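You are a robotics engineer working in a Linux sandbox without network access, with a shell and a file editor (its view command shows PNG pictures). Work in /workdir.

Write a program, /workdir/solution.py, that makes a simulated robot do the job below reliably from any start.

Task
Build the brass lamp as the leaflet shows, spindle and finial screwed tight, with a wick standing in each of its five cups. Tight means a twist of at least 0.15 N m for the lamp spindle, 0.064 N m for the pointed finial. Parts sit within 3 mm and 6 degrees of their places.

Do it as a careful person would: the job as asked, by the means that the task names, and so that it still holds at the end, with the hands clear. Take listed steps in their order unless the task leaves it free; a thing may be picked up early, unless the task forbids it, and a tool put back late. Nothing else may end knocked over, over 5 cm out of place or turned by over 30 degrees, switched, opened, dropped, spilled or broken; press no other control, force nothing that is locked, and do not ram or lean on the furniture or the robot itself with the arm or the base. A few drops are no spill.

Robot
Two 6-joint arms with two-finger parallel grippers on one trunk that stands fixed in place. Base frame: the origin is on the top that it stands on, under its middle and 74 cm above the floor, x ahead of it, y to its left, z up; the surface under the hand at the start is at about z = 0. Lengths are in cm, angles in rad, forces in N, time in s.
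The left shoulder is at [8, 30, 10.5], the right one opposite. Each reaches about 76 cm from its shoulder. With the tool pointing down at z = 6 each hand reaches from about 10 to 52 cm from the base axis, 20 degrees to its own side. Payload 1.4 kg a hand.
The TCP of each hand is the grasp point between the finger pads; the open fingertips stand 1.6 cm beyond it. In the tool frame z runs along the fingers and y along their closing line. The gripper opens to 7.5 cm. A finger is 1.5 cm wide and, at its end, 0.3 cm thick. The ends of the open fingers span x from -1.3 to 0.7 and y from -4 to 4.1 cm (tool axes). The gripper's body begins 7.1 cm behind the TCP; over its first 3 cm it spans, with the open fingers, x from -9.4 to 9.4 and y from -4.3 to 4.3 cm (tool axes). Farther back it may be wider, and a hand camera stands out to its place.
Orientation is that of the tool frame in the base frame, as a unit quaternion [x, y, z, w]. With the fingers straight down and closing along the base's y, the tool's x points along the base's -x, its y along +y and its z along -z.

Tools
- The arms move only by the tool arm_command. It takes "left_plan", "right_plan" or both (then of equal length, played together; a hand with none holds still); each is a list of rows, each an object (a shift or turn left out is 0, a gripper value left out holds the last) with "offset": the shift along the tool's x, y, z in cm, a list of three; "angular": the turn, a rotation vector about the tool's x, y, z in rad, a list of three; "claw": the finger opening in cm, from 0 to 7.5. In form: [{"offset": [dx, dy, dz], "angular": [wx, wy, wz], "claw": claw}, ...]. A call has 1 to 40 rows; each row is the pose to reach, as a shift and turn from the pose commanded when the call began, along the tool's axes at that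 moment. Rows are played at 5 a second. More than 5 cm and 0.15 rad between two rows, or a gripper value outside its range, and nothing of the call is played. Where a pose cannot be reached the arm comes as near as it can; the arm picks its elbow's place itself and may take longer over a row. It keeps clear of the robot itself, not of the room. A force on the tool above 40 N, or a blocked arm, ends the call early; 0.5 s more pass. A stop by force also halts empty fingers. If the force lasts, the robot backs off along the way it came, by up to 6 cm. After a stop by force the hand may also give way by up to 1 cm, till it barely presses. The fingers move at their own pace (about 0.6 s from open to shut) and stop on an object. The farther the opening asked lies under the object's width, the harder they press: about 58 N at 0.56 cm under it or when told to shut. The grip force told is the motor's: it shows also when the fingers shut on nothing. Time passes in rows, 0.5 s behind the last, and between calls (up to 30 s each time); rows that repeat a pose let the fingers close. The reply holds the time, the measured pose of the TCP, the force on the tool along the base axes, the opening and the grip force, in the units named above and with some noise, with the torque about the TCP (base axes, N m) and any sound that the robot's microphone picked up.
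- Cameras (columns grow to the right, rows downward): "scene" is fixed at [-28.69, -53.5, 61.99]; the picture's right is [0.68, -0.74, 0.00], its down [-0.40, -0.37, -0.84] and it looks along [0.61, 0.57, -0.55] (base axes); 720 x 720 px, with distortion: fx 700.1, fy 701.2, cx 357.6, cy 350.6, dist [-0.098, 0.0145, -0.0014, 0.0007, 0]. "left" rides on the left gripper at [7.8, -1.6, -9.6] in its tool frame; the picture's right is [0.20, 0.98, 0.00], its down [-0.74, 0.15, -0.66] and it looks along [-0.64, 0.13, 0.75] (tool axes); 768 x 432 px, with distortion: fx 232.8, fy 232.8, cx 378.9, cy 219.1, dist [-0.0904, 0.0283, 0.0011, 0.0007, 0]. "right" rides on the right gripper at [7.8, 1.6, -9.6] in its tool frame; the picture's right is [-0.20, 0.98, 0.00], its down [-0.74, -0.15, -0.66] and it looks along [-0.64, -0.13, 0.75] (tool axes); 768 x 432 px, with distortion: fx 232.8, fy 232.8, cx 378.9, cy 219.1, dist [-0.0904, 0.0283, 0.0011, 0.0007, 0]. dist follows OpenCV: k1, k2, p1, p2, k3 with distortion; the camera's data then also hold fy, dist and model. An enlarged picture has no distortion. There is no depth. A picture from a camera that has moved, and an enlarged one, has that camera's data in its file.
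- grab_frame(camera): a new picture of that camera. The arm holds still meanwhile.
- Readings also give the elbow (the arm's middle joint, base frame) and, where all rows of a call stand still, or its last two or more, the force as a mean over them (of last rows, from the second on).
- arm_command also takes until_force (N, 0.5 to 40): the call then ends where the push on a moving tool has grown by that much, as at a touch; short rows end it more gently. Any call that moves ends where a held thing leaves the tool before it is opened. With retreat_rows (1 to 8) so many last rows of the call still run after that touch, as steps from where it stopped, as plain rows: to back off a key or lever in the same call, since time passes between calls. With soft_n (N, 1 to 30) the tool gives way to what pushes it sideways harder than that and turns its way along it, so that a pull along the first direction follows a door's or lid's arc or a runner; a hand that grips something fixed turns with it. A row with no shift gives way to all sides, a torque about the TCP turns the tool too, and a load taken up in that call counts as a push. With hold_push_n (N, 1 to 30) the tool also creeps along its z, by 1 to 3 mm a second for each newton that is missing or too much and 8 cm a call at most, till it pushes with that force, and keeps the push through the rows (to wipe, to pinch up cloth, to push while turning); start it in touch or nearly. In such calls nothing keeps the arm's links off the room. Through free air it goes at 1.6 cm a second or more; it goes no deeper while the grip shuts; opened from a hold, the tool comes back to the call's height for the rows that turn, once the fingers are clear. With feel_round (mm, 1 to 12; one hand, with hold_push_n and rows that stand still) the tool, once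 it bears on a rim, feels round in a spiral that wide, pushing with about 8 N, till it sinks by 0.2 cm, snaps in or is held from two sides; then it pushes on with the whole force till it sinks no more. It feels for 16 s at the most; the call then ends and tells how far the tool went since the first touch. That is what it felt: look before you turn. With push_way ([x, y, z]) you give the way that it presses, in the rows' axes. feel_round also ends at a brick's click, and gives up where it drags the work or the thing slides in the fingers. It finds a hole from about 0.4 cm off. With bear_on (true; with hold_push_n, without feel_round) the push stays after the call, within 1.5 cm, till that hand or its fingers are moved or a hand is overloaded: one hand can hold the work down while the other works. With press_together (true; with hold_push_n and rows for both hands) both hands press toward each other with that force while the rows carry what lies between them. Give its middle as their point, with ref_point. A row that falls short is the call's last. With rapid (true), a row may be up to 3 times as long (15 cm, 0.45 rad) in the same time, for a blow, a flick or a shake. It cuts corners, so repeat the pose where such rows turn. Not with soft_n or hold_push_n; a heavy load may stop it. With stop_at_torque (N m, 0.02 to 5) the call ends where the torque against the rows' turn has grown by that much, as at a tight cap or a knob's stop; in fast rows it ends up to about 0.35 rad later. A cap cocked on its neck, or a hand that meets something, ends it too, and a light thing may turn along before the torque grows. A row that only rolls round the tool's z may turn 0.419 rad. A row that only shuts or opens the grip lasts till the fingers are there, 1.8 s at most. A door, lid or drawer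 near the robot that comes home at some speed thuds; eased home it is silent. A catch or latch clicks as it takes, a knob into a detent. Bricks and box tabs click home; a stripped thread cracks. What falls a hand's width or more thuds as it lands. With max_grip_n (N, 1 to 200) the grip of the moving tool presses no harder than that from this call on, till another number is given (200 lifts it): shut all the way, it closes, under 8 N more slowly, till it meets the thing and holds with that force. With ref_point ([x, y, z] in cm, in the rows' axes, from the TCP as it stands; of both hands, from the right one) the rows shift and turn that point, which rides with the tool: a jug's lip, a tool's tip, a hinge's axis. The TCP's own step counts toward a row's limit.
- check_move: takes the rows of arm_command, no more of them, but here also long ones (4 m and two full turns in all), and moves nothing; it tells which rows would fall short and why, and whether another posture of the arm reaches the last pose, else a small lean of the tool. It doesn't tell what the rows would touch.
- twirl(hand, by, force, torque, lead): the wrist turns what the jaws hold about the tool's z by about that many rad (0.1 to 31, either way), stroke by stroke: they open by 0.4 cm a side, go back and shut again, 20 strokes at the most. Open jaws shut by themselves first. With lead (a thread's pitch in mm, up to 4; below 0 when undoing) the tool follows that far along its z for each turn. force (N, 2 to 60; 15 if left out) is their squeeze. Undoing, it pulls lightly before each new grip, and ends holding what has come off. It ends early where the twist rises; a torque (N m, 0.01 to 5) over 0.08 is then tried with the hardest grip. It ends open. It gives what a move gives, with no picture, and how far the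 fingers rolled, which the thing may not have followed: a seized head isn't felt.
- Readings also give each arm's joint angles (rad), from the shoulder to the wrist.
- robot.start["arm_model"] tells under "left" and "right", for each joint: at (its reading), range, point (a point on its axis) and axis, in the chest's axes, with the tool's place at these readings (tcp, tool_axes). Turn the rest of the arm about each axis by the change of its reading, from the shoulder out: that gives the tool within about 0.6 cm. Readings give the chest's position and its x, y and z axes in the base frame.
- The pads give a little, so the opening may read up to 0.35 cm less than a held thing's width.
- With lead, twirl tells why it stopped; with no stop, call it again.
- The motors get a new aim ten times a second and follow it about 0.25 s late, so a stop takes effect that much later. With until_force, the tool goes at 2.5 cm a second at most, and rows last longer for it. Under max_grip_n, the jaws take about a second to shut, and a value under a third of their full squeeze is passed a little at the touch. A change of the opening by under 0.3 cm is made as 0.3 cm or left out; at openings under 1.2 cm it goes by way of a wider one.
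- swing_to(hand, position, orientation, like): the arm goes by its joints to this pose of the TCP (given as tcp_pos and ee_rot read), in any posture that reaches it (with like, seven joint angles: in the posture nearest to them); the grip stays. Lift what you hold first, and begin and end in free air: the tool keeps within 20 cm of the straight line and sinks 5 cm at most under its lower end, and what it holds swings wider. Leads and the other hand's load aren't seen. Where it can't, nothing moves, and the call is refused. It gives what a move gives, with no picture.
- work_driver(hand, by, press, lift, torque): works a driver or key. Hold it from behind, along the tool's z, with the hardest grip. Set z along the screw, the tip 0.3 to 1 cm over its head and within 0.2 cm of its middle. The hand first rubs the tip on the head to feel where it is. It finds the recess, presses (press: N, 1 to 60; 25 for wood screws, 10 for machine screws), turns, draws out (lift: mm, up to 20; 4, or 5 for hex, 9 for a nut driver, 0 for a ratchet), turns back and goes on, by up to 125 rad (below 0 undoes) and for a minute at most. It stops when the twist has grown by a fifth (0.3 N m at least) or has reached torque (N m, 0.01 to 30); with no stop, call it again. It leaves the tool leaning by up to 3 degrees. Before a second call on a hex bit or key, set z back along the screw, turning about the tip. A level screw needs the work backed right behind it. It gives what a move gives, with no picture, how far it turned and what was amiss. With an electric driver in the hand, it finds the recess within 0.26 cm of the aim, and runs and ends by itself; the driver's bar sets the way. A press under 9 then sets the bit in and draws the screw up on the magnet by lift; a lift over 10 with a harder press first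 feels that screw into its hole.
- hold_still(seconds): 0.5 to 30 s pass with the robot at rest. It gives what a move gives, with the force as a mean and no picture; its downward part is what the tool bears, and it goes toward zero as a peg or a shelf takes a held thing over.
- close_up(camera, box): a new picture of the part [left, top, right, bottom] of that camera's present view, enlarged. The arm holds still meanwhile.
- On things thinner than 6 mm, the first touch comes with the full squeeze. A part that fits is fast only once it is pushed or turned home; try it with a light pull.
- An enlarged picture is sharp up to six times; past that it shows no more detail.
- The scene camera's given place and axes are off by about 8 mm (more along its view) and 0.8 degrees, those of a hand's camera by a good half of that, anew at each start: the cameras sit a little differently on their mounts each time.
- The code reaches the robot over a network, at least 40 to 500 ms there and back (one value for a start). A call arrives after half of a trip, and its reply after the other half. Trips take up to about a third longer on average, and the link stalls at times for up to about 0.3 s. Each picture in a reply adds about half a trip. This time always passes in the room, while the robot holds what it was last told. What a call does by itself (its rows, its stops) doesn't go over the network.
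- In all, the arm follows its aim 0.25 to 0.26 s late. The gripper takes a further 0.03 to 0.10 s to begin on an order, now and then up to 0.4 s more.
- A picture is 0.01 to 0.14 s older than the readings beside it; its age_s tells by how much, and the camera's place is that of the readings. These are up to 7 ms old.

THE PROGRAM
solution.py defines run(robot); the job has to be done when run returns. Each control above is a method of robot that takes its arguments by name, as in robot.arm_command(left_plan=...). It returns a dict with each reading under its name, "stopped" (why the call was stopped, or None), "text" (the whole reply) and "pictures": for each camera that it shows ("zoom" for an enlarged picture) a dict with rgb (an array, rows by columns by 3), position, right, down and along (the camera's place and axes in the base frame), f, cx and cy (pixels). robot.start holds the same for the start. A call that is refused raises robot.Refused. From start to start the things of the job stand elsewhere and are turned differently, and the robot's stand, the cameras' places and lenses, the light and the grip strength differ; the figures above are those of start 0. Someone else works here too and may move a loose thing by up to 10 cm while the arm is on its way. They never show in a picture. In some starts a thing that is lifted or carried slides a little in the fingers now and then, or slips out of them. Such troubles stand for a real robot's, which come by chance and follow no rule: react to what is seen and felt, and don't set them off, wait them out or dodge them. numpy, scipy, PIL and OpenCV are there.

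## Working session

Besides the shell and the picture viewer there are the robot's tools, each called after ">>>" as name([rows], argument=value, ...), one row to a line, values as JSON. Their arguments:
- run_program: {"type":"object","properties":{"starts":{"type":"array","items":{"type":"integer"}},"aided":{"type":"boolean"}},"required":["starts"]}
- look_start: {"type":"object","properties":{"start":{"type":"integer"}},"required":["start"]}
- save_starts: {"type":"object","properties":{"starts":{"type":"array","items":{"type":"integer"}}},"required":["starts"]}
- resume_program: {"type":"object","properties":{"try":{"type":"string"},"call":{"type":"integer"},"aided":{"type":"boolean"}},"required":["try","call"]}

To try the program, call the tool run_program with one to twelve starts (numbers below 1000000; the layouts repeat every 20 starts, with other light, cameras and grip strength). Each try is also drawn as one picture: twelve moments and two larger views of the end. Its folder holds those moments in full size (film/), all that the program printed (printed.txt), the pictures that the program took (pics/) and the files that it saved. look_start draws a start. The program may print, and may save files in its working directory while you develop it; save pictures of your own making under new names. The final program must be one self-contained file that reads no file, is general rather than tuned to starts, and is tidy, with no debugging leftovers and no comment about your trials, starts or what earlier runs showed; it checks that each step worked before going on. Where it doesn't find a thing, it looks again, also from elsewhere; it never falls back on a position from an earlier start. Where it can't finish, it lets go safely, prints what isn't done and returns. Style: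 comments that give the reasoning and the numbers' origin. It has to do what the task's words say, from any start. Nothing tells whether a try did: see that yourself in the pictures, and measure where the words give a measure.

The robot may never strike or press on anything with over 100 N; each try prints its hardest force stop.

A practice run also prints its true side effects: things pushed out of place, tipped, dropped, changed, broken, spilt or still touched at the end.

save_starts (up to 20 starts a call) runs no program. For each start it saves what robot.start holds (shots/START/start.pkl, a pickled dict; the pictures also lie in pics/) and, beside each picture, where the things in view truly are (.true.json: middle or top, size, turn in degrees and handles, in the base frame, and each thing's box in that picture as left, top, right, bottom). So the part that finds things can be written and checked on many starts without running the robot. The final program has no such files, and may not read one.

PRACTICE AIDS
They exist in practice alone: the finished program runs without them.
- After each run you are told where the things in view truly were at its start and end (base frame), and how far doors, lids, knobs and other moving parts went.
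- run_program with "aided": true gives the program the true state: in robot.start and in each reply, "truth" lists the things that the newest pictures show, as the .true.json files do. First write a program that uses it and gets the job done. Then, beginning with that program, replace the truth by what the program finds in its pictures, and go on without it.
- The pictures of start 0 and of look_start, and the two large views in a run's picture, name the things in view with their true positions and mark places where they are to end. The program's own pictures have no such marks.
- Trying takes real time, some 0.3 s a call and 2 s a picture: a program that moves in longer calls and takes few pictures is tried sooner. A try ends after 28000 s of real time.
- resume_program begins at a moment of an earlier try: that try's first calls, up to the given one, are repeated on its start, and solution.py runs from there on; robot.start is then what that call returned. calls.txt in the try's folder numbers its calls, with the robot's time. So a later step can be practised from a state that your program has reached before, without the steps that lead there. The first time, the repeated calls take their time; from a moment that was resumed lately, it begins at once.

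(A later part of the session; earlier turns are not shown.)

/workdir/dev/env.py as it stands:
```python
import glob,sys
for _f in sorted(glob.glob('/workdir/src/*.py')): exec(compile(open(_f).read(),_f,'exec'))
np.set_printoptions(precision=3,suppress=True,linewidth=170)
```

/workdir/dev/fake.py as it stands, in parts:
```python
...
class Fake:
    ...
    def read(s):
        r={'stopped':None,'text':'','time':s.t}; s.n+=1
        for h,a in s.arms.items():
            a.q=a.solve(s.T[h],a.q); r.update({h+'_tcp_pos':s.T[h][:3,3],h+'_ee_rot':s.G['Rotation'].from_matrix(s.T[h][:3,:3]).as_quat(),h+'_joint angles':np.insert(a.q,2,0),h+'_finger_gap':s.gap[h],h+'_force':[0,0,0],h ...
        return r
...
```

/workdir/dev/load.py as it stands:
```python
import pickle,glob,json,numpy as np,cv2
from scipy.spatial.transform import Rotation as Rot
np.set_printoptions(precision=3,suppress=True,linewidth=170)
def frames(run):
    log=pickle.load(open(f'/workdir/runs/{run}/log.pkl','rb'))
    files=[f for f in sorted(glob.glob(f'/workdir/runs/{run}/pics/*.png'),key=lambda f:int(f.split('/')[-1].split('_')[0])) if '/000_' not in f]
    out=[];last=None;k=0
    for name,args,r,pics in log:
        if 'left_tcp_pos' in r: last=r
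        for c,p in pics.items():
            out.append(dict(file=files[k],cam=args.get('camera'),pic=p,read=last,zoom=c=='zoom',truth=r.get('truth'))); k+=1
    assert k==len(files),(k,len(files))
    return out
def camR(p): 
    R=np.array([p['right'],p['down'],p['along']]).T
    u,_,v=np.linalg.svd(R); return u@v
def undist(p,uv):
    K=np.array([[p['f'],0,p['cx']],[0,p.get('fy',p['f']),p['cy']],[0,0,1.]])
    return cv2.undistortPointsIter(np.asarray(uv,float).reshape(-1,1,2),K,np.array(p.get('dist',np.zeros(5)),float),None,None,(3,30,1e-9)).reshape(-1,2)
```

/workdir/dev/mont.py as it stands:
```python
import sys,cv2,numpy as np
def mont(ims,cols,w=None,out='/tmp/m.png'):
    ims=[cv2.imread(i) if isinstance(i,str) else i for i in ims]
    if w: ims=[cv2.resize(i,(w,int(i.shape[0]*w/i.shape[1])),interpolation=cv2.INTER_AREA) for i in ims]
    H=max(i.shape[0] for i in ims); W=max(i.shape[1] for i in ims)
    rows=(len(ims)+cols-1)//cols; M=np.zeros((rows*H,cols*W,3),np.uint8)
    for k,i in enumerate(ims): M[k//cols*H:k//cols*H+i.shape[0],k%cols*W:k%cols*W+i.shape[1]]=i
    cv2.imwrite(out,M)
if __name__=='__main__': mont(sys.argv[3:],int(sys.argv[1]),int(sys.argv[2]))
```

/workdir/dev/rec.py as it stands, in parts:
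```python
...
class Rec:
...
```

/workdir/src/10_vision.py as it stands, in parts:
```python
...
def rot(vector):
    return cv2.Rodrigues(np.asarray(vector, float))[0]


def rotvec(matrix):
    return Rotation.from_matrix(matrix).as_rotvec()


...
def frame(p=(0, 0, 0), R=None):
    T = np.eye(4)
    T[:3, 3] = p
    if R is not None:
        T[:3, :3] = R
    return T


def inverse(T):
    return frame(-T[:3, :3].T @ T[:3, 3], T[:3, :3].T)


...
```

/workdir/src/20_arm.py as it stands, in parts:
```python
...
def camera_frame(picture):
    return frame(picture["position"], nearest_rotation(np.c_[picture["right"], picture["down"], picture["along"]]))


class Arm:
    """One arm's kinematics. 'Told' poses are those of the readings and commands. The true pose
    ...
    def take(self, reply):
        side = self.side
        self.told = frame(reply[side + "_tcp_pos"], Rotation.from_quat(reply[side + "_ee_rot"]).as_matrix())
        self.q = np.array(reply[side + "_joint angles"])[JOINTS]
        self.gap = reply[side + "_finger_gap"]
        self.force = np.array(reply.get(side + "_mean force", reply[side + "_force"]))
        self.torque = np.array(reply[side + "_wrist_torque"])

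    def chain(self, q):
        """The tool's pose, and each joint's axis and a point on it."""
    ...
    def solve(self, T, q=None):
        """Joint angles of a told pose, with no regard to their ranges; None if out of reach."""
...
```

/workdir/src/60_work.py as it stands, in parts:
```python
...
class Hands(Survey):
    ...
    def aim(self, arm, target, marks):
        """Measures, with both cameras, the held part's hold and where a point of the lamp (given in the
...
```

View /tmp/m.png

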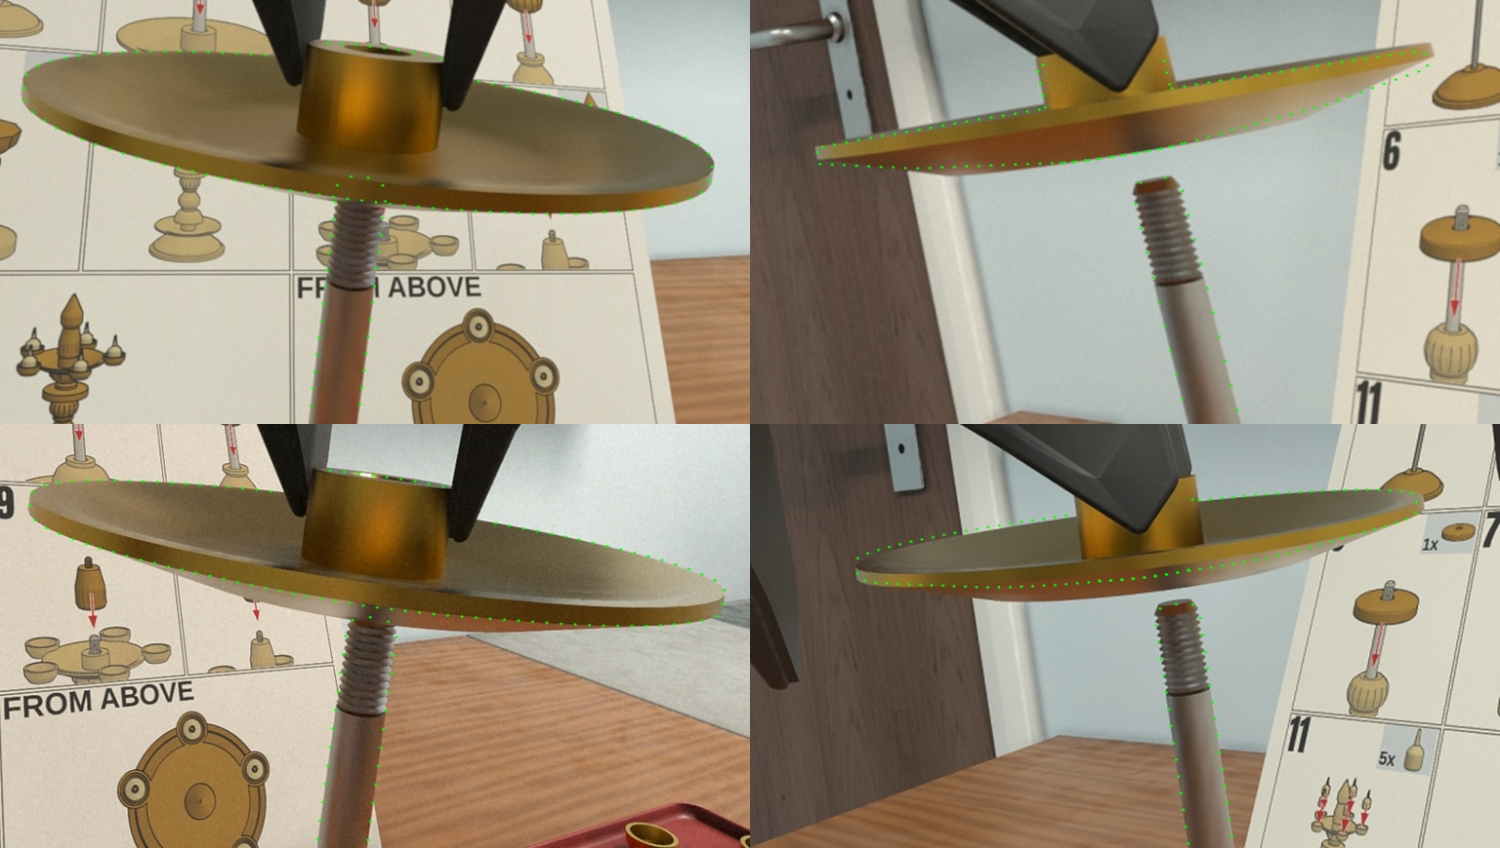

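```bash
cd /workdir; cat > dev/fr.py <<'E'
exec(open('/workdir/dev/rec.py').read())
def moves(run):
    r=Rec(run); arms={s:Arm(s,r.start) for s in('left','right')}; aim={s:a.home.copy() for s,a in arms.items()}; out={s:[] for s in arms}
    qs={s:a.q.copy() for s,a in arms.items()}
    for i,(name,k,rep,pics) in enumerate(r.log):
        if name=='arm_command':
            for s,a in arms.items():
                rows=k.get(s+'_plan'); before=qs[s]; a.take(rep); qs[s]=a.solve(a.told,a.q)
                if rows and 'offset' in rows[-1]:
                    P=[aim[s]@frame(w['offset'],rot(w['angular'])) for w in rows]; old=aim[s]; aim[s]=a.told.copy() if rep['stopped'] else P[-1]
                    qc=a.solve(aim[s],a.q); prev=a.solve(([old]+P)[max(len(P)-4,0)],a.q)
                    out[s].append(dict(i=i+1,qc=qc,q=qs[s],before=before,last=qc-prev,n=len(rows),t=rep['time'],stopped=rep['stopped'],later=None,gap=a.gap,F=a.force,arm=a))
                elif out[s] and out[s][-1]['later'] is None: out[s][-1]['later']=qs[s]
        elif name=='hold_still':
            for s,a in arms.items():
                a.take(rep); qs[s]=a.solve(a.told,a.q)
                if out[s]: out[s][-1]['later']=qs[s]
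        for c,p in pics.items():
            s=k['camera']; a=arms[s]; qs[s]=a.solve(camera_frame(p)@inverse(a.told_mount),qs[s])
            if out[s]: out[s][-1]['later']=qs[s]
    return out
if __name__=='__main__':
    np.set_printoptions(precision=1,suppress=True,linewidth=200,formatter={'float':'{:6.1f}'.format})
    o=moves(sys.argv[1])[sys.argv[2]]
    for m in o:
        if int(sys.argv[3])<=m['i']<=int(sys.argv[4]): print('%3d n%2d'%(m['i'],m['n']),'moved',np.clip(1e3*(m['q']-m['before']),-99,99),'resid',1e3*(m['qc']-m['q']),'creep',None if m['later'] is None else 1e3*(m['later']-m['q']))
E
python3 dev/fr.py 015_start13 left 140 186 | cut -c1-170; python3 dev/fr.py 015_start3 left 128 165| cut -c1-170
```

```text
140 n11 moved [ -99.0  -17.1  -99.0   27.3  -99.0  -99.0] resid [  -0.7   -3.2    4.6    3.3  -15.5  -27.2] creep [  -2.0    1.3    0.2   -1.2   -7.8  -19.4]
149 n10 moved [  99.0  -99.0   99.0  -99.0   99.0   99.0] resid [   4.8   -5.2    8.1  -28.3   14.3   22.3] creep [   3.3    2.8    2.8  -17.6    6.2   13.0]
153 n 7 moved [   6.6   63.8   99.0  -99.0   15.0   12.6] resid [   1.5    0.6    8.8  -25.3    4.7    9.4] creep [   1.2    5.2   -0.2   -9.2    1.3    0.1]
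155 n 2 moved [   3.2   25.5   37.3  -58.8    3.7    2.3] resid [  -4.8    4.6    3.8  -22.4   -5.5    6.8] creep None
156 n 1 moved [  -7.7    7.6   -2.9  -10.8   -6.9   -2.6] resid [  -2.0    5.7    1.4  -17.4   -7.5    6.9] creep None
157 n 1 moved [  -1.5    7.2   -1.9   -7.6   -6.7    1.4] resid [   2.2   -0.5    0.9   -4.8   -2.8    5.5] creep None
158 n 1 moved [   7.3   -8.3   -0.6    2.6    0.7    0.7] resid [  -0.9    1.6    1.0    5.3    1.2    3.5] creep [  -4.4    1.9   -1.8    1.6    2.2   -1.0]
160 n 7 moved [   1.8  -99.0  -99.0   99.0    2.8   -0.1] resid [   0.4   -7.8   -0.2  -10.3   -0.2   -0.3] creep [   0.2    4.6   -0.4   -1.5   -0.2    0.8]
163 n15 moved [  99.0   99.0  -99.0   99.0  -43.5  -15.6] resid [  -2.9   -1.9   -2.1   -8.8   -2.6   -7.4] creep [  -1.9    6.5   -4.9    0.9   -1.1   -1.0]
165 n 5 moved [  -3.4  -25.4   93.7  -53.0    0.6   -0.8] resid [   2.0   -8.4    6.6  -43.7   -4.6  -10.1] creep [  -1.5    5.2   -2.4   -6.1   -1.2   -1.4]
168 n 1 moved [   2.8  -11.5   31.9  -38.4   -0.7   -2.5] resid [   0.5   -4.6    5.2  -51.0   -7.7  -12.4] creep None
169 n 1 moved [  -0.3    2.0    3.5  -24.4   -3.2   -7.9] resid [  -2.0    1.5    2.0  -43.1   -8.6   -7.9] creep None
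170 n 1 moved [  -6.0    5.7   -1.5   -2.3   -3.3    0.2] resid [   1.6    1.6   -0.1  -32.3   -5.8   -3.7] creep None
171 n 1 moved [   2.5    2.3    0.2   -0.0   -0.3   -1.4] resid [   2.7   -0.5   -2.3  -21.5   -2.7    1.7] creep None
172 n 2 moved [   1.1   -2.4   10.4   -5.0    2.2    1.0] resid [   3.0   -3.3    7.5  -25.1   -1.7    6.4] creep None
173 n 5 moved [   3.4   -8.4   24.2  -40.3   -0.1    1.5] resid [   0.1    0.2   10.7   -3.8   -0.5    9.8] creep None
174 n 5 moved [  -1.4   14.4  -71.0   99.0    2.7    5.4] resid [  -2.8    3.0   -9.3   -3.3   -3.2    6.8] creep [  -1.9    5.8   -4.4    1.0   -1.8   -1.5]
176 n 1 moved [  -3.2  -48.6   60.0  -38.5   -2.0    2.8] resid [   0.0   -2.0    2.8  -52.7   -2.9    6.8] creep [   0.5    5.8   -1.7  -12.8    0.4   -0.3]
179 n 1 moved [   2.0  -12.1   37.6  -46.7    1.7    2.1] resid [   0.3   -5.8    6.6  -54.0   -5.4    5.1] creep None
180 n 1 moved [   2.8    0.1    8.5  -25.9    1.2    1.0] resid [  -1.9   -4.6    4.2  -45.5   -8.9    1.9] creep None
181 n 1 moved [  -2.7   -0.9    3.6   -6.0   -5.8   -2.9] resid [  -1.3   -2.9   -2.2  -30.1   -6.7    1.7] creep None
182 n 1 moved [   0.6    1.6   -7.6    2.8   -0.9    0.2] resid [  -1.4   -2.8   -1.1  -17.6   -3.6    1.1] creep None
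183 n 5 moved [   0.1   -4.8   19.1   -8.8    2.4   -0.3] resid [  -1.2   -0.6    3.0  -15.5   -2.6    1.0] creep None
184 n 5 moved [   2.1   -5.4   23.0  -43.5    2.2    1.2] resid [  -3.0    5.1    1.3   14.6   -3.7   -0.1] creep None
185 n 2 moved [  -4.3   23.6  -86.0   99.0   -2.4   -1.7] resid [  -1.7   -0.1   -6.8    2.4   -3.2   -0.4] creep [  -0.3    8.2   -6.6    8.4   -0.8   -1.3]
131 n 7 moved [  99.0   99.0   99.0  -99.0   32.2   78.5] resid [   2.0    2.9    5.4  -36.3   12.1   11.7] creep [   3.6    6.7    0.3  -27.6    6.6    5.3]
135 n 7 moved [  -4.0   69.8   99.0  -99.0   -0.5    3.7] resid [   3.2    2.5    4.0  -17.5   13.2   10.7] creep [   3.5    6.8   -2.3   -5.8    5.3    3.6]
137 n 2 moved [  -5.0   27.6   26.3  -48.1   -2.9   -2.0] resid [   4.3   -0.1    7.4  -25.0   12.0    8.6] creep None
138 n 1 moved [   9.5    0.3    6.2  -19.5    7.5    0.6] resid [  -0.5    3.7    2.3  -18.5    8.7    9.5] creep None
139 n 1 moved [  -6.0    1.5    1.1   -5.1   -0.1    0.6] resid [   0.5    5.5   -3.9   -6.7    5.2    9.8] creep None
140 n 1 moved [   4.9    6.1   -8.1    4.0    4.2    5.4] resid [  -3.4    1.3   -2.0    1.1   -2.4    4.7] creep [  -1.5   -1.1    0.9   -1.6   -1.1   -1.1]
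142 n 7 moved [   2.1  -99.0  -99.0   99.0   -0.5   -0.6] resid [  -4.6   -4.1   -6.3   -4.3   -6.1   -3.6] creep [   0.8    4.9   -1.6   -0.4    2.1    1.8]
145 n12 moved [  99.0   99.0  -99.0   99.0  -35.8  -14.5] resid [   0.7   -0.4   -4.5   -6.6    1.2    3.7] creep [  -2.0    1.9   -0.8    3.6   -1.0   -1.4]
147 n 5 moved [   7.2  -13.7   88.7  -64.6    2.6    5.2] resid [  -0.7   -7.4    2.4  -38.9    3.0    5.4] creep [  -1.4    1.6   -1.6   -1.9   -0.7   -1.6]
150 n 1 moved [  -0.4  -10.5   35.0  -41.6   -1.0    2.4] resid [   1.5   -6.9    3.4  -48.1    8.1    7.8] creep None
151 n 1 moved [   1.3   -2.3    6.9  -24.5    2.3    0.4] resid [   1.0   -3.1    0.0  -38.2   10.1    8.3] creep None
152 n 1 moved [  -0.1    0.7    1.2    0.4    6.7    1.9] resid [   0.4   -0.4   -4.9  -28.0    5.2    7.1] creep None
153 n 1 moved [  -0.4    1.0   -4.0   -0.1   -1.5   -0.5] resid [   0.2    1.3   -5.7  -17.8    1.8    6.2] creep None
154 n 5 moved [   0.5   -0.4   18.9   -0.3   -0.2    0.7] resid [  -0.2    0.8   -3.0  -27.2   -1.2    4.8] creep None
155 n 2 moved [   1.1    2.2    8.1   -7.7   -0.4    0.0] resid [  -1.5   -3.5    9.4  -45.1   -3.4    3.5] creep None
156 n 2 moved [  -2.3   -5.0   41.8  -40.7    1.2    1.2] resid [  -0.2   -4.0   -2.8  -38.3   -6.8    1.2] creep [  -2.7    3.1   -2.6   -3.5   -2.7   -1.9]
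158 n 5 moved [   6.1  -12.1   78.3  -70.4   -2.3    1.8] resid [   1.6   -3.2   -4.8  -31.9   -1.6    1.7] creep None
159 n 5 moved [   1.9    0.4   71.7  -76.9    0.9    0.9] resid [   0.0    1.9   -2.9  -31.8    0.7    0.3] creep None
160 n 5 moved [   1.3   19.0   70.8  -75.2    3.8    1.2] resid [  -1.7   -3.6    0.5  -37.1    0.1   -1.3] creep None
161 n 5 moved [  -2.9    5.6   70.4  -87.2   -0.6    0.7] resid [   0.6    0.0    1.5  -37.9    0.9   -2.9] creep None
162 n 5 moved [   1.8   21.3   70.9  -95.0   -0.7   -0.7] resid [   2.3    3.5   -6.2  -26.9    3.5   -3.0] creep [   1.6    2.1   -3.2  -14.9    3.5    2.1]
164 n 7 moved [  -7.3  -99.0   99.0   97.8   -7.6   -7.6] resid [   3.3   -3.5    1.4   16.2    3.4    2.6] creep [  -0.3    2.3   -1.1   -0.1    1.5   -1.4]
```

```bash
cd /workdir; cat > /tmp/t.py <<'E'
exec(open('/workdir/dev/rec.py').read())
np.set_printoptions(precision=1,suppress=True,linewidth=200,formatter={'float':'{:6.1f}'.format})
r=Rec(sys.argv[1]); s=sys.argv[2]; a=Arm(s,r.start); aim=a.home.copy(); q=a.q
for i,(name,k,rep,pics) in enumerate(r.log,1):
    tag=None
    if s+'_tcp_pos' in rep:
        a.take(rep); q=a.solve(a.told,a.q); tag='%s %.1f'%(name[:4],rep['time'])
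        rows=k.get(s+'_plan')
        if name=='arm_command' and rows and 'offset' in rows[-1]: aim=a.told.copy() if rep['stopped'] else aim@frame(rows[-1]['offset'],rot(rows[-1]['angular'])); tag+=' MOVE%d'%len(rows)
        extra=1e3*(a.q-q)
    elif pics and k['camera']==s:
        p=list(pics.values())[0]; q=a.solve(camera_frame(p)@inverse(a.told_mount),q); tag='pic %s'%[v for k,v in p.items() if 'time' in k or 'age' in k]; extra=''
    if tag and int(sys.argv[3])<=i<=int(sys.argv[4]): print(i,'%-20s'%tag,1e3*(a.solve(aim,q)-q),10*(aim[:3,3]-a.chain(q)[0][:3,3]),extra)
E
python3 /tmp/t.py 015_start13 left 18 50 | cut -c1-150;  python3 /tmp/t.py 015_start13 right 138 150 | cut -c1-150
```

```text
18 pic [0.029]          [ -10.0   -1.1   -2.4   -7.1  -14.7  -22.1] [   2.0    0.4    1.7] 
20 arm_ 18.0            [  -9.2    0.7   -1.5   -9.2  -15.4  -20.4] [   2.6    0.1    1.3] [  -0.8   -2.7    2.1   -1.4   -2.8   -0.9]
23 arm_ 21.8            [  -7.0    1.9   -2.1   -8.5  -11.6  -17.2] [   2.6    0.2    1.2] [   1.4   -1.5    1.5   -0.8    1.0    2.3]
26 arm_ 24.1            [  -7.0    1.6   -2.0   -8.2  -11.6  -17.2] [   2.5    0.2    1.2] [   1.3   -1.8    1.6   -0.5    1.0    2.2]
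29 arm_ 27.1            [  -7.0    1.4   -1.5   -8.6  -11.6  -17.2] [   2.5    0.2    1.1] [   1.3   -2.0    2.1   -0.9    1.0    2.2]
32 arm_ 29.9            [  -7.0    1.5   -1.1   -9.1  -11.6  -17.2] [   2.6    0.2    1.0] [   1.4   -1.8    2.5   -1.4    1.0    2.3]
35 arm_ 33.1            [  -7.0    1.3   -0.6   -9.5  -11.6  -17.2] [   2.6    0.2    0.9] [   1.4   -2.0    3.0   -1.8    1.0    2.3]
37 arm_ 42.2            [  -0.5   -1.3    0.4   -6.9   -4.4   -6.4] [   1.5   -0.3    0.7] [  -1.2   -0.7    0.1    0.8   -0.8   -0.9]
39 arm_ 47.3 MOVE20     [   4.5    1.0    1.0   -1.7   -4.7  -14.3] [  -0.1   -1.7   -0.5] [   1.1   -1.3    1.2   -1.6    0.6   -0.4]
40 hold 48.5            [   3.5    1.2    0.5   -1.8   -4.7   -9.0] [  -0.1   -1.5   -0.4] [   0.1   -1.2    1.8   -1.7    0.6   -0.0]
41 pic [0.042]          [   0.5   -4.1    1.0    5.0   -5.0  -12.0] [  -1.2   -0.4    0.2] 
42 pic [0.045]          [   0.5   -4.1    1.0    5.0   -5.0  -12.0] [  -1.2   -0.4    0.2] 
44 arm_ 55.9 MOVE25     [   0.3    1.6    4.7    8.4   11.3   31.8] [  -2.2    1.1   -1.7] [   0.5   -1.9    2.6   -0.9    0.1    0.1]
45 arm_ 58.4 MOVE9      [   0.3    5.1    2.4    6.2    9.7   20.5] [  -1.0    2.1   -1.0] [   1.1   -0.3    1.9   -0.2    0.5    0.8]
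46 hold 59.6            [   3.3    3.5    2.0    6.5    6.9   12.9] [  -1.4    1.1   -0.7] [   1.1    0.0    1.5    0.1   -0.4    0.2]
47 pic [0.027]          [  -0.0    2.5    0.4    7.5    8.4    9.8] [  -1.1    1.9   -0.1] 
48 pic [0.039]          [  -0.0    2.5    0.4    7.5    8.4    9.8] [  -1.1    1.9   -0.1] 
50 arm_ 66.0 MOVE21     [   0.2    5.1   -5.6   15.2   12.2   23.1] [   0.1    2.1   -0.5] [   0.9    1.0   -0.3    0.9    1.3    0.6]
140 arm_ 206.1           [  -0.2   -0.9    1.0   -3.3   -4.5   -9.8] [   0.6   -0.0    0.1] [  -0.3    0.5    1.1   -0.8   -1.1   -1.0]
141 hold 207.3           [  -0.2   -0.9    1.0   -3.3   -4.5   -9.8] [   0.6   -0.0    0.1] [  -0.3    0.5    1.1   -0.8   -1.1   -1.0]
144 arm_ 210.4           [  -0.9   -4.9    4.2   -2.5   -4.9  -10.4] [  -0.3    0.4   -0.3] [  -1.0   -0.5    1.3    0.0   -1.4   -1.6]
146 arm_ 214.3 MOVE14    [   3.6    2.9    1.8  -15.0   12.5   13.7] [   1.6    2.5    1.0] [   2.7    0.7    1.3   -1.0    2.6    2.1]
147 arm_ 215.4           [   3.0    3.5    1.2  -12.7    5.9   10.4] [   0.8    2.6    0.6] [   2.1    1.4    0.7   -1.7    2.1    0.8]
149 arm_ 218.3           [   3.0    3.5    1.2  -12.7    5.9   10.4] [   0.8    2.6    0.6] [   2.1    1.4    2.7   -1.7    2.1    0.8]
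```

```bash
cd /workdir; cat > /tmp/t.py <<'E'
exec(open('/workdir/dev/rec.py').read())
np.set_printoptions(precision=2,suppress=True,linewidth=200)
for run in ('015_start13','015_start3','015_start0','014_start1'):
  r=Rec(run)
  for s in('left','right'):
    a=Arm(s,r.start); A=[];lastname=None;rest=False;moved=0; AB=[]
    for i,(name,k,rep,pics) in enumerate(r.log,1):
        if s+'_tcp_pos' in rep:
            a.take(rep); rest=name=='hold_still' or not k.get(s+'_plan'); AB.append(np.r_[a.chain(a.q)[0][:3,3]-a.told[:3,3],rotvec(a.chain(a.q)[0][:3,:3]@a.told[:3,:3].T)*100])
        elif pics and k['camera']==s and rest:
            C=camera_frame(list(pics.values())[0])@inverse(a.told_mount); J=a.chain(a.q)[0]; rest=False
            A.append([np.r_[T[:3,3],100*rotvec(T[:3,:3]@J[:3,:3].T)] for T in(J,a.told,C)])
    A=np.array(A); AB=np.array(AB); v=lambda i,j:(A[:,i]-A[:,j]).var(0)
    print(run,s,len(A),'J-T mean',AB.mean(0),'sd',AB.std(0),'\n    J-C',np.sqrt(v(0,2)),'T-C',np.sqrt(v(1,2)),'J-T',np.sqrt(v(0,1)))
E
python3 /tmp/t.py; python3 - <<'E'
import pickle
L=pickle.load(open('/workdir/runs/015_start13/log.pkl','rb'))
print(L[40][3]); print(L[40][2]['text'], L[40][2].keys()); print({k:v for k,v in L[39][2].items() if k.startswith('left')})
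E
```

```text
015_start13 left 11 J-T mean [-0.01  0.   -0.03 -0.   -0.01 -0.01] sd [0.02 0.02 0.03 0.1  0.11 0.1 ] 
    J-C [0.05 0.05 0.03 0.07 0.09 0.05] T-C [0.05 0.06 0.02 0.08 0.07 0.06] J-T [0.02 0.02 0.02 0.12 0.1  0.08]
015_start13 right 10 J-T mean [-0.01  0.   -0.04 -0.02  0.01  0.02] sd [0.02 0.03 0.03 0.12 0.1  0.09] 
    J-C [0.06 0.06 0.03 0.08 0.07 0.05] T-C [0.05 0.05 0.02 0.07 0.06 0.1 ] J-T [0.02 0.02 0.03 0.11 0.09 0.1 ]
015_start3 left 23 J-T mean [ 0.   -0.01  0.03 -0.02 -0.03 -0.03] sd [0.02 0.02 0.03 0.09 0.1  0.11] 
    J-C [0.04 0.04 0.02 0.1  0.1  0.09] T-C [0.04 0.04 0.02 0.07 0.08 0.09] J-T [0.02 0.02 0.02 0.11 0.11 0.1 ]
015_start3 right 15 J-T mean [ 0.01 -0.01  0.01 -0.01 -0.    0.  ] sd [0.02 0.02 0.03 0.11 0.11 0.12] 
    J-C [0.02 0.03 0.03 0.1  0.11 0.1 ] T-C [0.03 0.02 0.02 0.11 0.1  0.09] J-T [0.01 0.02 0.03 0.14 0.12 0.09]
015_start0 left 14 J-T mean [ 0.01  0.01  0.   -0.01  0.   -0.  ] sd [0.02 0.02 0.03 0.1  0.12 0.11] 
    J-C [0.06 0.05 0.02 0.12 0.11 0.08] T-C [0.05 0.05 0.02 0.1  0.13 0.08] J-T [0.02 0.02 0.02 0.12 0.11 0.06]
015_start0 right 12 J-T mean [ 0.01  0.01 -0.01 -0.02  0.04 -0.02] sd [0.02 0.02 0.03 0.1  0.09 0.13] 
    J-C [0.04 0.03 0.03 0.14 0.09 0.1 ] T-C [0.03 0.02 0.02 0.14 0.12 0.1 ] J-T [0.02 0.03 0.02 0.07 0.1  0.13]
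014_start1 left 8 J-T mean [ 0.    0.01  0.    0.01 -0.01 -0.01] sd [0.02 0.02 0.03 0.1  0.11 0.13] 
    J-C [0.03 0.08 0.04 0.07 0.08 0.08] T-C [0.02 0.07 0.02 0.11 0.06 0.12] J-T [0.01 0.02 0.02 0.1  0.07 0.14]
014_start1 right 8 J-T mean [ 0.01  0.   -0.   -0.03 -0.04 -0.03] sd [0.02 0.02 0.03 0.11 0.1  0.09] 
    J-C [0.05 0.03 0.03 0.07 0.06 0.09] T-C [0.04 0.03 0.02 0.1  0.06 0.04] J-T [0.02 0.03 0.03 0.1  0.09 0.12]
{'left': {'position': array([23.68, 31.57, 15.71]), 'right': array([ 0.8938, -0.4458, -0.048 ]), 'down': array([-0.2481, -0.581 ,  0.7752]), 'along': array([-0.3734, -0.681 , -0.6299]), 'f': 232.8, 'cx': 378.9, 'cy': 219.1, 'fy': 232.8, 'dist': array([-0.0904,  0.0283,  0.0011,  0.0007,  0.    ]), 'model': 'radial', 'age_s': 0.042}}
taken dict_keys(['stopped', 'text', 'taken', 'truth'])
{'left_tcp_pos': [19.04, 23.31, 7.48], 'left_ee_rot': [0.895, 0.437, -0.083, 0.033], 'left_force': [0.8, 0.4, -0.5], 'left_mean force': [0.82, -0.2, 0.81], 'left_wrist_torque': [0.05, 0.01, 0.05], 'left_finger_gap': 3.5, 'left_grasp_force': 0.1, 'left_joint angles': [0.569, -0.483, 0.0, 2.368, 1.286, 1.395, -1.667], 'left_elbow': [-2.6, 35.5, 33.91]}
```

```bash
cd /workdir; cat > /tmp/t.py <<'E'
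exec(open('/workdir/dev/rec.py').read())
np.set_printoptions(precision=3,suppress=True,linewidth=200)
for run in ('015_start13','015_start3','015_start0','015_start10','014_start1'):
  r=Rec(run)
  for s in('left','right'):
    a=Arm(s,r.start); A=[];rest=False
    S=inverse(a.told)@camera_frame(r.start['pictures'][s])
    for i,(name,k,rep,pics) in enumerate(r.log,1):
        if s+'_tcp_pos' in rep: a.take(rep); rest=name=='hold_still' or not k.get(s+'_plan')
        elif pics and k['camera']==s and rest:
            M=inverse(a.told)@camera_frame(list(pics.values())[0]); rest=False; A.append(np.r_[M[:3,3],rotvec(a.told_mount[:3,:3].T@M[:3,:3])*100])
    A=np.array(A); print(run,s,'used',a.told_mount[:3,3],'start',S[:3,3],'mean',np.median(A,0),'sd',A.std(0))
print(r.start['arm_model']['left'],r.start['left_tcp_pos'],r.start['chest position'])
E
python3 /tmp/t.py
```

```text
015_start13 left used [ 7.777 -1.69  -9.796] start [ 7.796 -1.695 -9.759] mean [ 7.76  -1.654 -9.741  0.014 -0.012  0.018] sd [0.043 0.069 0.035 0.074 0.071 0.104]
015_start13 right used [ 7.803  1.57  -9.739] start [ 7.807  1.54  -9.698] mean [ 7.828  1.602 -9.691 -0.026  0.019  0.013] sd [0.034 0.03  0.021 0.076 0.1   0.067]
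015_start3 left used [ 7.737 -1.602 -9.755] start [ 7.745 -1.625 -9.756] mean [ 7.685 -1.551 -9.655 -0.06   0.031  0.083] sd [0.052 0.033 0.047 0.076 0.081 0.051]
015_start3 right used [ 7.784  1.648 -9.677] start [ 7.798  1.62  -9.677] mean [ 7.76   1.583 -9.652  0.121  0.143  0.092] sd [0.027 0.024 0.026 0.106 0.072 0.08 ]
015_start0 left used [ 7.814 -1.693 -9.733] start [ 7.786 -1.695 -9.749] mean [ 7.751 -1.643 -9.717  0.026 -0.065 -0.057] sd [0.067 0.044 0.029 0.14  0.085 0.121]
015_start0 right used [ 7.832  1.583 -9.682] start [ 7.802  1.61  -9.687] mean [ 7.799  1.597 -9.688 -0.155 -0.135 -0.071] sd [0.024 0.041 0.026 0.111 0.085 0.088]
015_start10 left used [ 7.832 -1.685 -9.726] start [ 7.845 -1.695 -9.704] mean [ 7.751 -1.626 -9.721 -0.021 -0.128 -0.109] sd [0.05  0.029 0.039 0.062 0.049 0.094]
015_start10 right used [ 7.837  1.602 -9.691] start [ 7.842  1.62  -9.674] mean [ 7.815  1.624 -9.676 -0.042 -0.029 -0.019] sd [0.018 0.019 0.017 0.074 0.103 0.05 ]
014_start1 left used [ 7.826 -1.711 -9.758] start [ 7.825 -1.676 -9.773] mean [ 7.747 -1.672 -9.731 -0.047 -0.033  0.079] sd [0.033 0.041 0.026 0.089 0.13  0.052]
014_start1 right used [ 7.85   1.578 -9.697] start [ 7.829  1.599 -9.7  ] mean [ 7.832  1.612 -9.707 -0.011  0.034  0.054] sd [0.031 0.035 0.006 0.082 0.064 0.063]
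{'at': [0.00454, 0.42953, 0.0, 1.31319, 1.38981, 1.56347, 0.01222], 'range': [[-2.58309, 3.01942], [-1.53589, 2.05949], [0.0, 0.0], [0.03491, 3.05433], [-1.53589, 1.53589], [0.03491, 3.10669], [-2.05949, 2.05949]], 'point': [[6.0, 30.0, -4.09], [8.0, 29.99, 0.0], [8.0, 29.99, 0.0], [18.99, 29.94, 24.01], [44.16, 29.82, 25.73], [48.17, 29.81, 18.36], [44.26, 29.8, 14.8]], 'axis': [[0.0, 0.0, -1.0], [0.0045, 1.0, 0.0], [0.0, 0.0, 0.0], [0.0045, 1.0, 0.0], [0.0045, 1.0, 0.0], [1.0, -0.0045, 0.009], [-0.009, 0.0073, 0.9999]], 'slides': [False, False, False, False, False, False, False], 'tcp': [39.97, 29.67, 1.66], 'tool_axes': [[-0.9999, -0.0077, -0.0089], [-0.0077, 0.9999, -0.0074], [0.009, -0.0073, -0.9999]]} [39.97, 29.66, 12.14] [0.01, 0.01, 10.5]
```

```bash
cd /workdir; cat > /tmp/t.py <<'E'
exec(open('/workdir/dev/rec.py').read())
np.set_printoptions(precision=1,suppress=True,linewidth=200,formatter={'float':'{:6.1f}'.format})
for run in ('015_start13','015_start3','015_start0','015_start10'):
  r=Rec(run)
  for s in('left','right'):
    a=Arm(s,r.start); aim=a.home.copy(); D=[]; pend=None; qc=a.q.copy(); sign=np.zeros(6); anchor=qc.copy()
    for i,(name,k,rep,pics) in enumerate(r.log,1):
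        if s+'_tcp_pos' not in rep: continue
        a.take(rep); rows=k.get(s+'_plan')
        if name=='arm_command' and rows and 'offset' in rows[-1]:
            for w in rows:
                qc=a.solve(aim@frame(w['offset'],rot(w['angular'])),qc)
                if qc is None: qc=a.q.copy()
                m=np.abs(qc-anchor)>.04; sign[m]=np.sign(qc-anchor)[m]; anchor=np.clip(anchor,qc-.04,qc+.04); sign[(np.abs(qc-anchor)<.035)]=0
            aim=a.told.copy() if rep['stopped'] else aim@frame(rows[-1]['offset'],rot(rows[-1]['angular']))
            pend=(qc-a.q,rep['time'],a.gap>3.4 or (i<120)) if not rep['stopped'] else None
        elif pend is not None:
            if pend[2] and a.goal is not None: D.append((sign.copy(),pend[0],qc-a.q))
            pend=None
    S,E,R=(np.array(x) for x in zip(*D))
    f=lambda X,sg,fn:np.array([1e3*fn(X[S[:,j]==sg,j]) if (S[:,j]==sg).sum()>1 else np.nan for j in range(6)])
    print(run,s,len(D)); print('   early +',f(E,1,np.median),' -',f(E,-1,np.median)); print('   rest  +',f(R,1,np.median),' -',f(R,-1,np.median)); print('   sd    +',f(R,1,np.std),' -',f(R,-1,np.std))
E
python3 /tmp/t.py 2>&1 | cut -c1-150
```

```text
015_start13 left 14
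   early + [   2.4    3.0    0.9    6.4   10.0   19.7]  - [  -0.6    0.2   -3.1  -13.2  -12.0  -20.4]
   rest  + [   3.4    3.0    0.9    6.3    7.9   10.6]  - [  -0.6    0.2   -3.1   -9.2   -7.8   -8.9]
   sd    + [   1.9    1.2    1.5    2.5    2.4    3.3]  - [   1.1    1.8    2.9    1.7    2.4    4.0]
015_start13 right 12
   early + [   0.9    2.9    2.1    4.4   10.4   15.2]  - [  -1.0   -1.8   -2.1   -8.7  -12.6  -14.0]
   rest  + [   0.6    2.9    1.9    4.4    8.8    9.1]  - [   0.0   -1.7   -1.4   -7.2   -8.8  -10.2]
   sd    + [   0.6    1.0    3.2    2.7    2.3    1.1]  - [   1.5    2.2    1.7    2.5    2.6    2.8]
015_start3 left 27
   early + [   0.5    4.6    2.4   16.3   11.4   14.9]  - [  -0.8   -3.8   -7.0  -13.4  -15.1  -20.7]
   rest  + [   0.5    3.6    1.8   11.8    8.4    7.9]  - [  -2.1   -2.4   -6.0   -7.4   -8.4   -7.0]
   sd    + [   1.8    3.4    2.5    2.9   12.3    7.1]  - [   3.4    2.0    2.7   12.3    6.6    4.4]
015_start3 right 65
   early + [   3.5    1.7    3.2   11.5   11.4   11.4]  - [   0.2   -1.3   -1.2  -17.0  -10.3  -13.3]
   rest  + [   2.9   -1.1    1.7    4.5    8.4    8.9]  - [   0.8   -0.8    2.1  -12.7   -6.4   -7.0]
   sd    + [   2.8    3.4    2.3    5.6    3.8    2.6]  - [   2.0    2.1    6.1    2.3    3.4    3.0]
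015_start0 left 28
   early + [   0.4    3.4   -0.3   11.1    9.3   16.1]  - [   1.7   -1.2   -2.8   -9.0   -8.7  -20.2]
   rest  + [   0.5    2.4   -1.6    9.1    6.6   10.3]  - [   1.7   -0.9   -1.8   -9.0   -6.6   -8.5]
   sd    + [   4.2    3.7    5.4    4.4    3.9    3.9]  - [   2.7    5.0    6.4    4.0    2.8    4.0]
015_start0 right 16
   early + [   3.2    4.5   -0.5   10.8   13.8   18.1]  - [  -2.1    0.7   -5.3   -9.3  -12.0  -16.3]
   rest  + [   3.9    3.7   -3.4    8.4    9.2    9.1]  - [  -1.3    1.4   -4.3   -6.1   -9.7   -5.9]
   sd    + [   2.6    2.9    5.2    5.4    6.0    3.0]  - [   5.2    5.3    6.0    6.2    4.4    9.4]
015_start10 left 11
   early + [   0.6    3.5    1.3    8.5   16.3   21.3]  - [  -1.4   -3.9   -1.6   -8.2  -14.4  -20.1]
   rest  + [   0.2    2.5    0.8    4.6   11.3   11.6]  - [  -2.4   -2.9    0.4   -8.2  -11.5  -11.4]
   sd    + [   0.3    2.1    3.4    2.3    1.4    2.2]  - [   3.0    4.8    4.2    4.1    7.2    1.8]
015_start10 right 11
   early + [   0.1    4.0    5.5    9.6   11.4   18.5]  - [  -1.2   -5.6   -3.3  -12.7  -12.2  -15.7]
   rest  + [  -0.1    4.4    4.0    7.0    8.4   11.0]  - [  -1.2   -2.6   -1.3  -10.2   -8.2   -7.1]
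   sd    + [   2.2    2.8    5.2    4.5    1.9    4.2]  - [   5.0    2.9    5.4    4.7    3.9    4.9]
```

```bash
cd /workdir; grep -n "entered\|sweep\|gap\|tight\|seated\|grasp\|watch\|TROUBLE" runs/015_start3/notes.txt | cut -d: -f2- | cut -c1-150 | tail -32; tail -8 runs/015_start3/notes.txt | cut -c1-150; python3 dev/fr.py 015_start3 right 470 500 | cut -c1-115
```

```text
273 339s seated vase piece (array([ 0.07, -0.05,  0.02]), 0.17437492552755834)
273 339s watch
280 347s grasp fluted ball [40.41 34.  ]
324 396s seated fluted ball (array([0.04, 0.01, 0.02]), 0.6221897195579081)
328 401s grasp wide ring [15.88 34.  ]
359 435s seated wide ring (array([-0.04,  0.01,  0.11]), 0.3504126170858365)
363 440s grasp lotus piece [-11.97  34.  ]
392 471s seated lotus piece (array([-0.04,  0.09, -0.01]), 0.9634996955358983)
392 471s watch
399 480s grasp five-cup oil dish [-1.57 34.  ]
424 508s seated five-cup oil dish (array([ 0.03, -0.04, -0.03]), 0.38716006637495576)
424 508s watch
431 516s grasp lamp spindle [35.14 38.  ]
460 542s entered [-0.06 -0.03  0.74]
460 542s sweep [ 46.   111.33 -11.85  48.2 ]
490 618s gap 0.54 (array([-0.06,  0.04,  0.34]), 0.7997217383279187)
519 689s gap 0.13 (array([-0.06,  0.02,  0.13]), 0.726327028995383)
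535 731s gap 0.00 (array([-0.07,  0.03,  0.03]), 0.13680493005450514)
574 820s tight lamp spindle 0.06 [np.float64(0.295), np.float64(0.235)]
577 822s seated lamp spindle (array([-0.06,  0.03,  0.02]), 0.1284848732919841)
581 828s grasp pointed finial [27.5 42. ]
606 852s entered [-0.01 -0.    0.63]
606 852s sweep [ 46.   102.84  -8.88  48.31]
636 924s gap 0.44 (array([-0.01, -0.01,  0.46]), 0.9856690734525929)
664 993s gap 0.31 (array([-0.01, -0.02,  0.32]), 1.0966568526482787)
692 1062s gap 0.16 (array([ 0.  , -0.01,  0.17]), 0.4798179617828907)
719 1130s gap 0.01 (array([ 0.01, -0.01,  0.02]), 0.27388426278113864)
735 1162s tight pointed finial 0.05 [np.float64(0.16999999999999998), np.float64(0.16999999999999998)]
738 1164s seated pointed finial (array([-0.  ,  0.  ,  0.02]), 0.3039557323755937)
738 1164s watch
745 1179s grasp ghee wick [-68.17  34.  ]
749 1182s TROUBLE the ghee wick is not where it was
745 1179s grasp ghee wick [-68.17  34.  ]
746 1179s near ghee wick 51 0.78
746 1179s near ghee wick 48 0.60
746 1179s near ghee wick 48 0.71
747 1179s place ghee wick [ 0.01 -0.2   0.05  0.03] [0.69] [134]
749 1182s place ghee wick [-0.   -0.14 -0.06 -0.02] [0.29] [136]
749 1182s TROUBLE the ghee wick is not where it was
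750 1184s search [ 24.32 -15.9 ] ['ghee wick']
470 n 1 moved [  -0.7   -3.3   11.0    2.6   -7.5   -1.4] resid [  -2.6    2.0   -9.7   10.7  -10.9  -18.4] creep [
472 n20 moved [  99.0  -79.9   99.0  -99.0   99.0   99.0] resid [   0.0    1.0   -5.9   13.7   -2.2   17.9] creep [
474 n20 moved [ -99.0   65.9  -90.6   96.6  -99.0  -99.0] resid [  -1.9    8.4  -10.5   20.8  -11.1  -15.7] creep N
475 n 1 moved [  -1.6    9.0  -10.8   22.0   -7.8  -14.3] resid [  -2.1    8.1  -10.4   20.1  -14.3  -17.5] creep [
477 n20 moved [  99.0  -73.8   97.6  -99.0   99.0   99.0] resid [   4.1    2.4   -4.0   13.4    6.9   24.8] creep [
479 n20 moved [ -99.0   57.5  -74.8   78.9  -99.0  -99.0] resid [  -2.4    5.0   -5.5   24.2   -8.8  -29.7] creep N
480 n 1 moved [  -3.8    6.6   -8.3   37.3   -6.4  -45.3] resid [  -0.9    3.8   -3.0   11.8  -10.9  -14.5] creep N
481 n 1 moved [   2.1   -2.0    3.6   -0.6   -2.1   -3.0] resid [  -1.6    4.4   -3.9   -0.5  -11.5    4.2] creep [
483 n20 moved [  99.0  -75.9   99.0  -99.0   99.0   99.0] resid [   2.8    4.3   -8.4   16.3    3.6   32.2] creep [
485 n20 moved [ -99.0   61.0  -77.8   85.5  -99.0  -99.0] resid [  -1.1    6.7  -10.0   24.9   -7.9  -25.8] creep N
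486 n 1 moved [  -0.8    8.3  -10.0   29.1   -5.5  -34.0] resid [  -1.3    5.5  -10.1   21.1  -10.0  -17.9] creep [
488 n20 moved [  99.0  -83.4   99.0  -99.0   99.0   99.0] resid [   1.8    4.3   -9.2   20.3    3.6   25.8] creep [
491 n20 moved [ -99.0   65.2  -81.7   86.4  -99.0  -99.0] resid [  -1.6    6.3   -8.8   26.1  -10.4  -28.6] creep N
492 n 1 moved [  -1.2   12.5  -21.9   42.7   -7.7  -41.6] resid [  -2.0    0.4    3.9   10.1  -12.9  -16.1] creep [
494 n20 moved [  99.0  -86.3   99.0  -99.0   99.0   99.0] resid [   3.0    7.7  -16.2   29.0    4.6   27.4] creep [
496 n20 moved [ -99.0   70.8  -90.6   91.6  -99.0  -99.0] resid [  -1.9    8.3  -12.8   31.5  -11.8  -30.1] creep N
497 n 1 moved [  -3.1    9.9  -15.2   43.0  -11.1  -41.9] resid [  -0.5    7.3  -10.8   20.7  -12.2  -19.0] creep N
498 n 1 moved [   2.0    0.9    7.6    4.5   -2.5   -3.5] resid [  -1.2    4.9  -16.0    4.7  -10.8   -3.7] creep [
500 n20 moved [  99.0  -70.9   94.6  -99.0   99.0   99.0] resid [   2.8    4.4   -9.3   16.5    4.9   30.2] creep [
```

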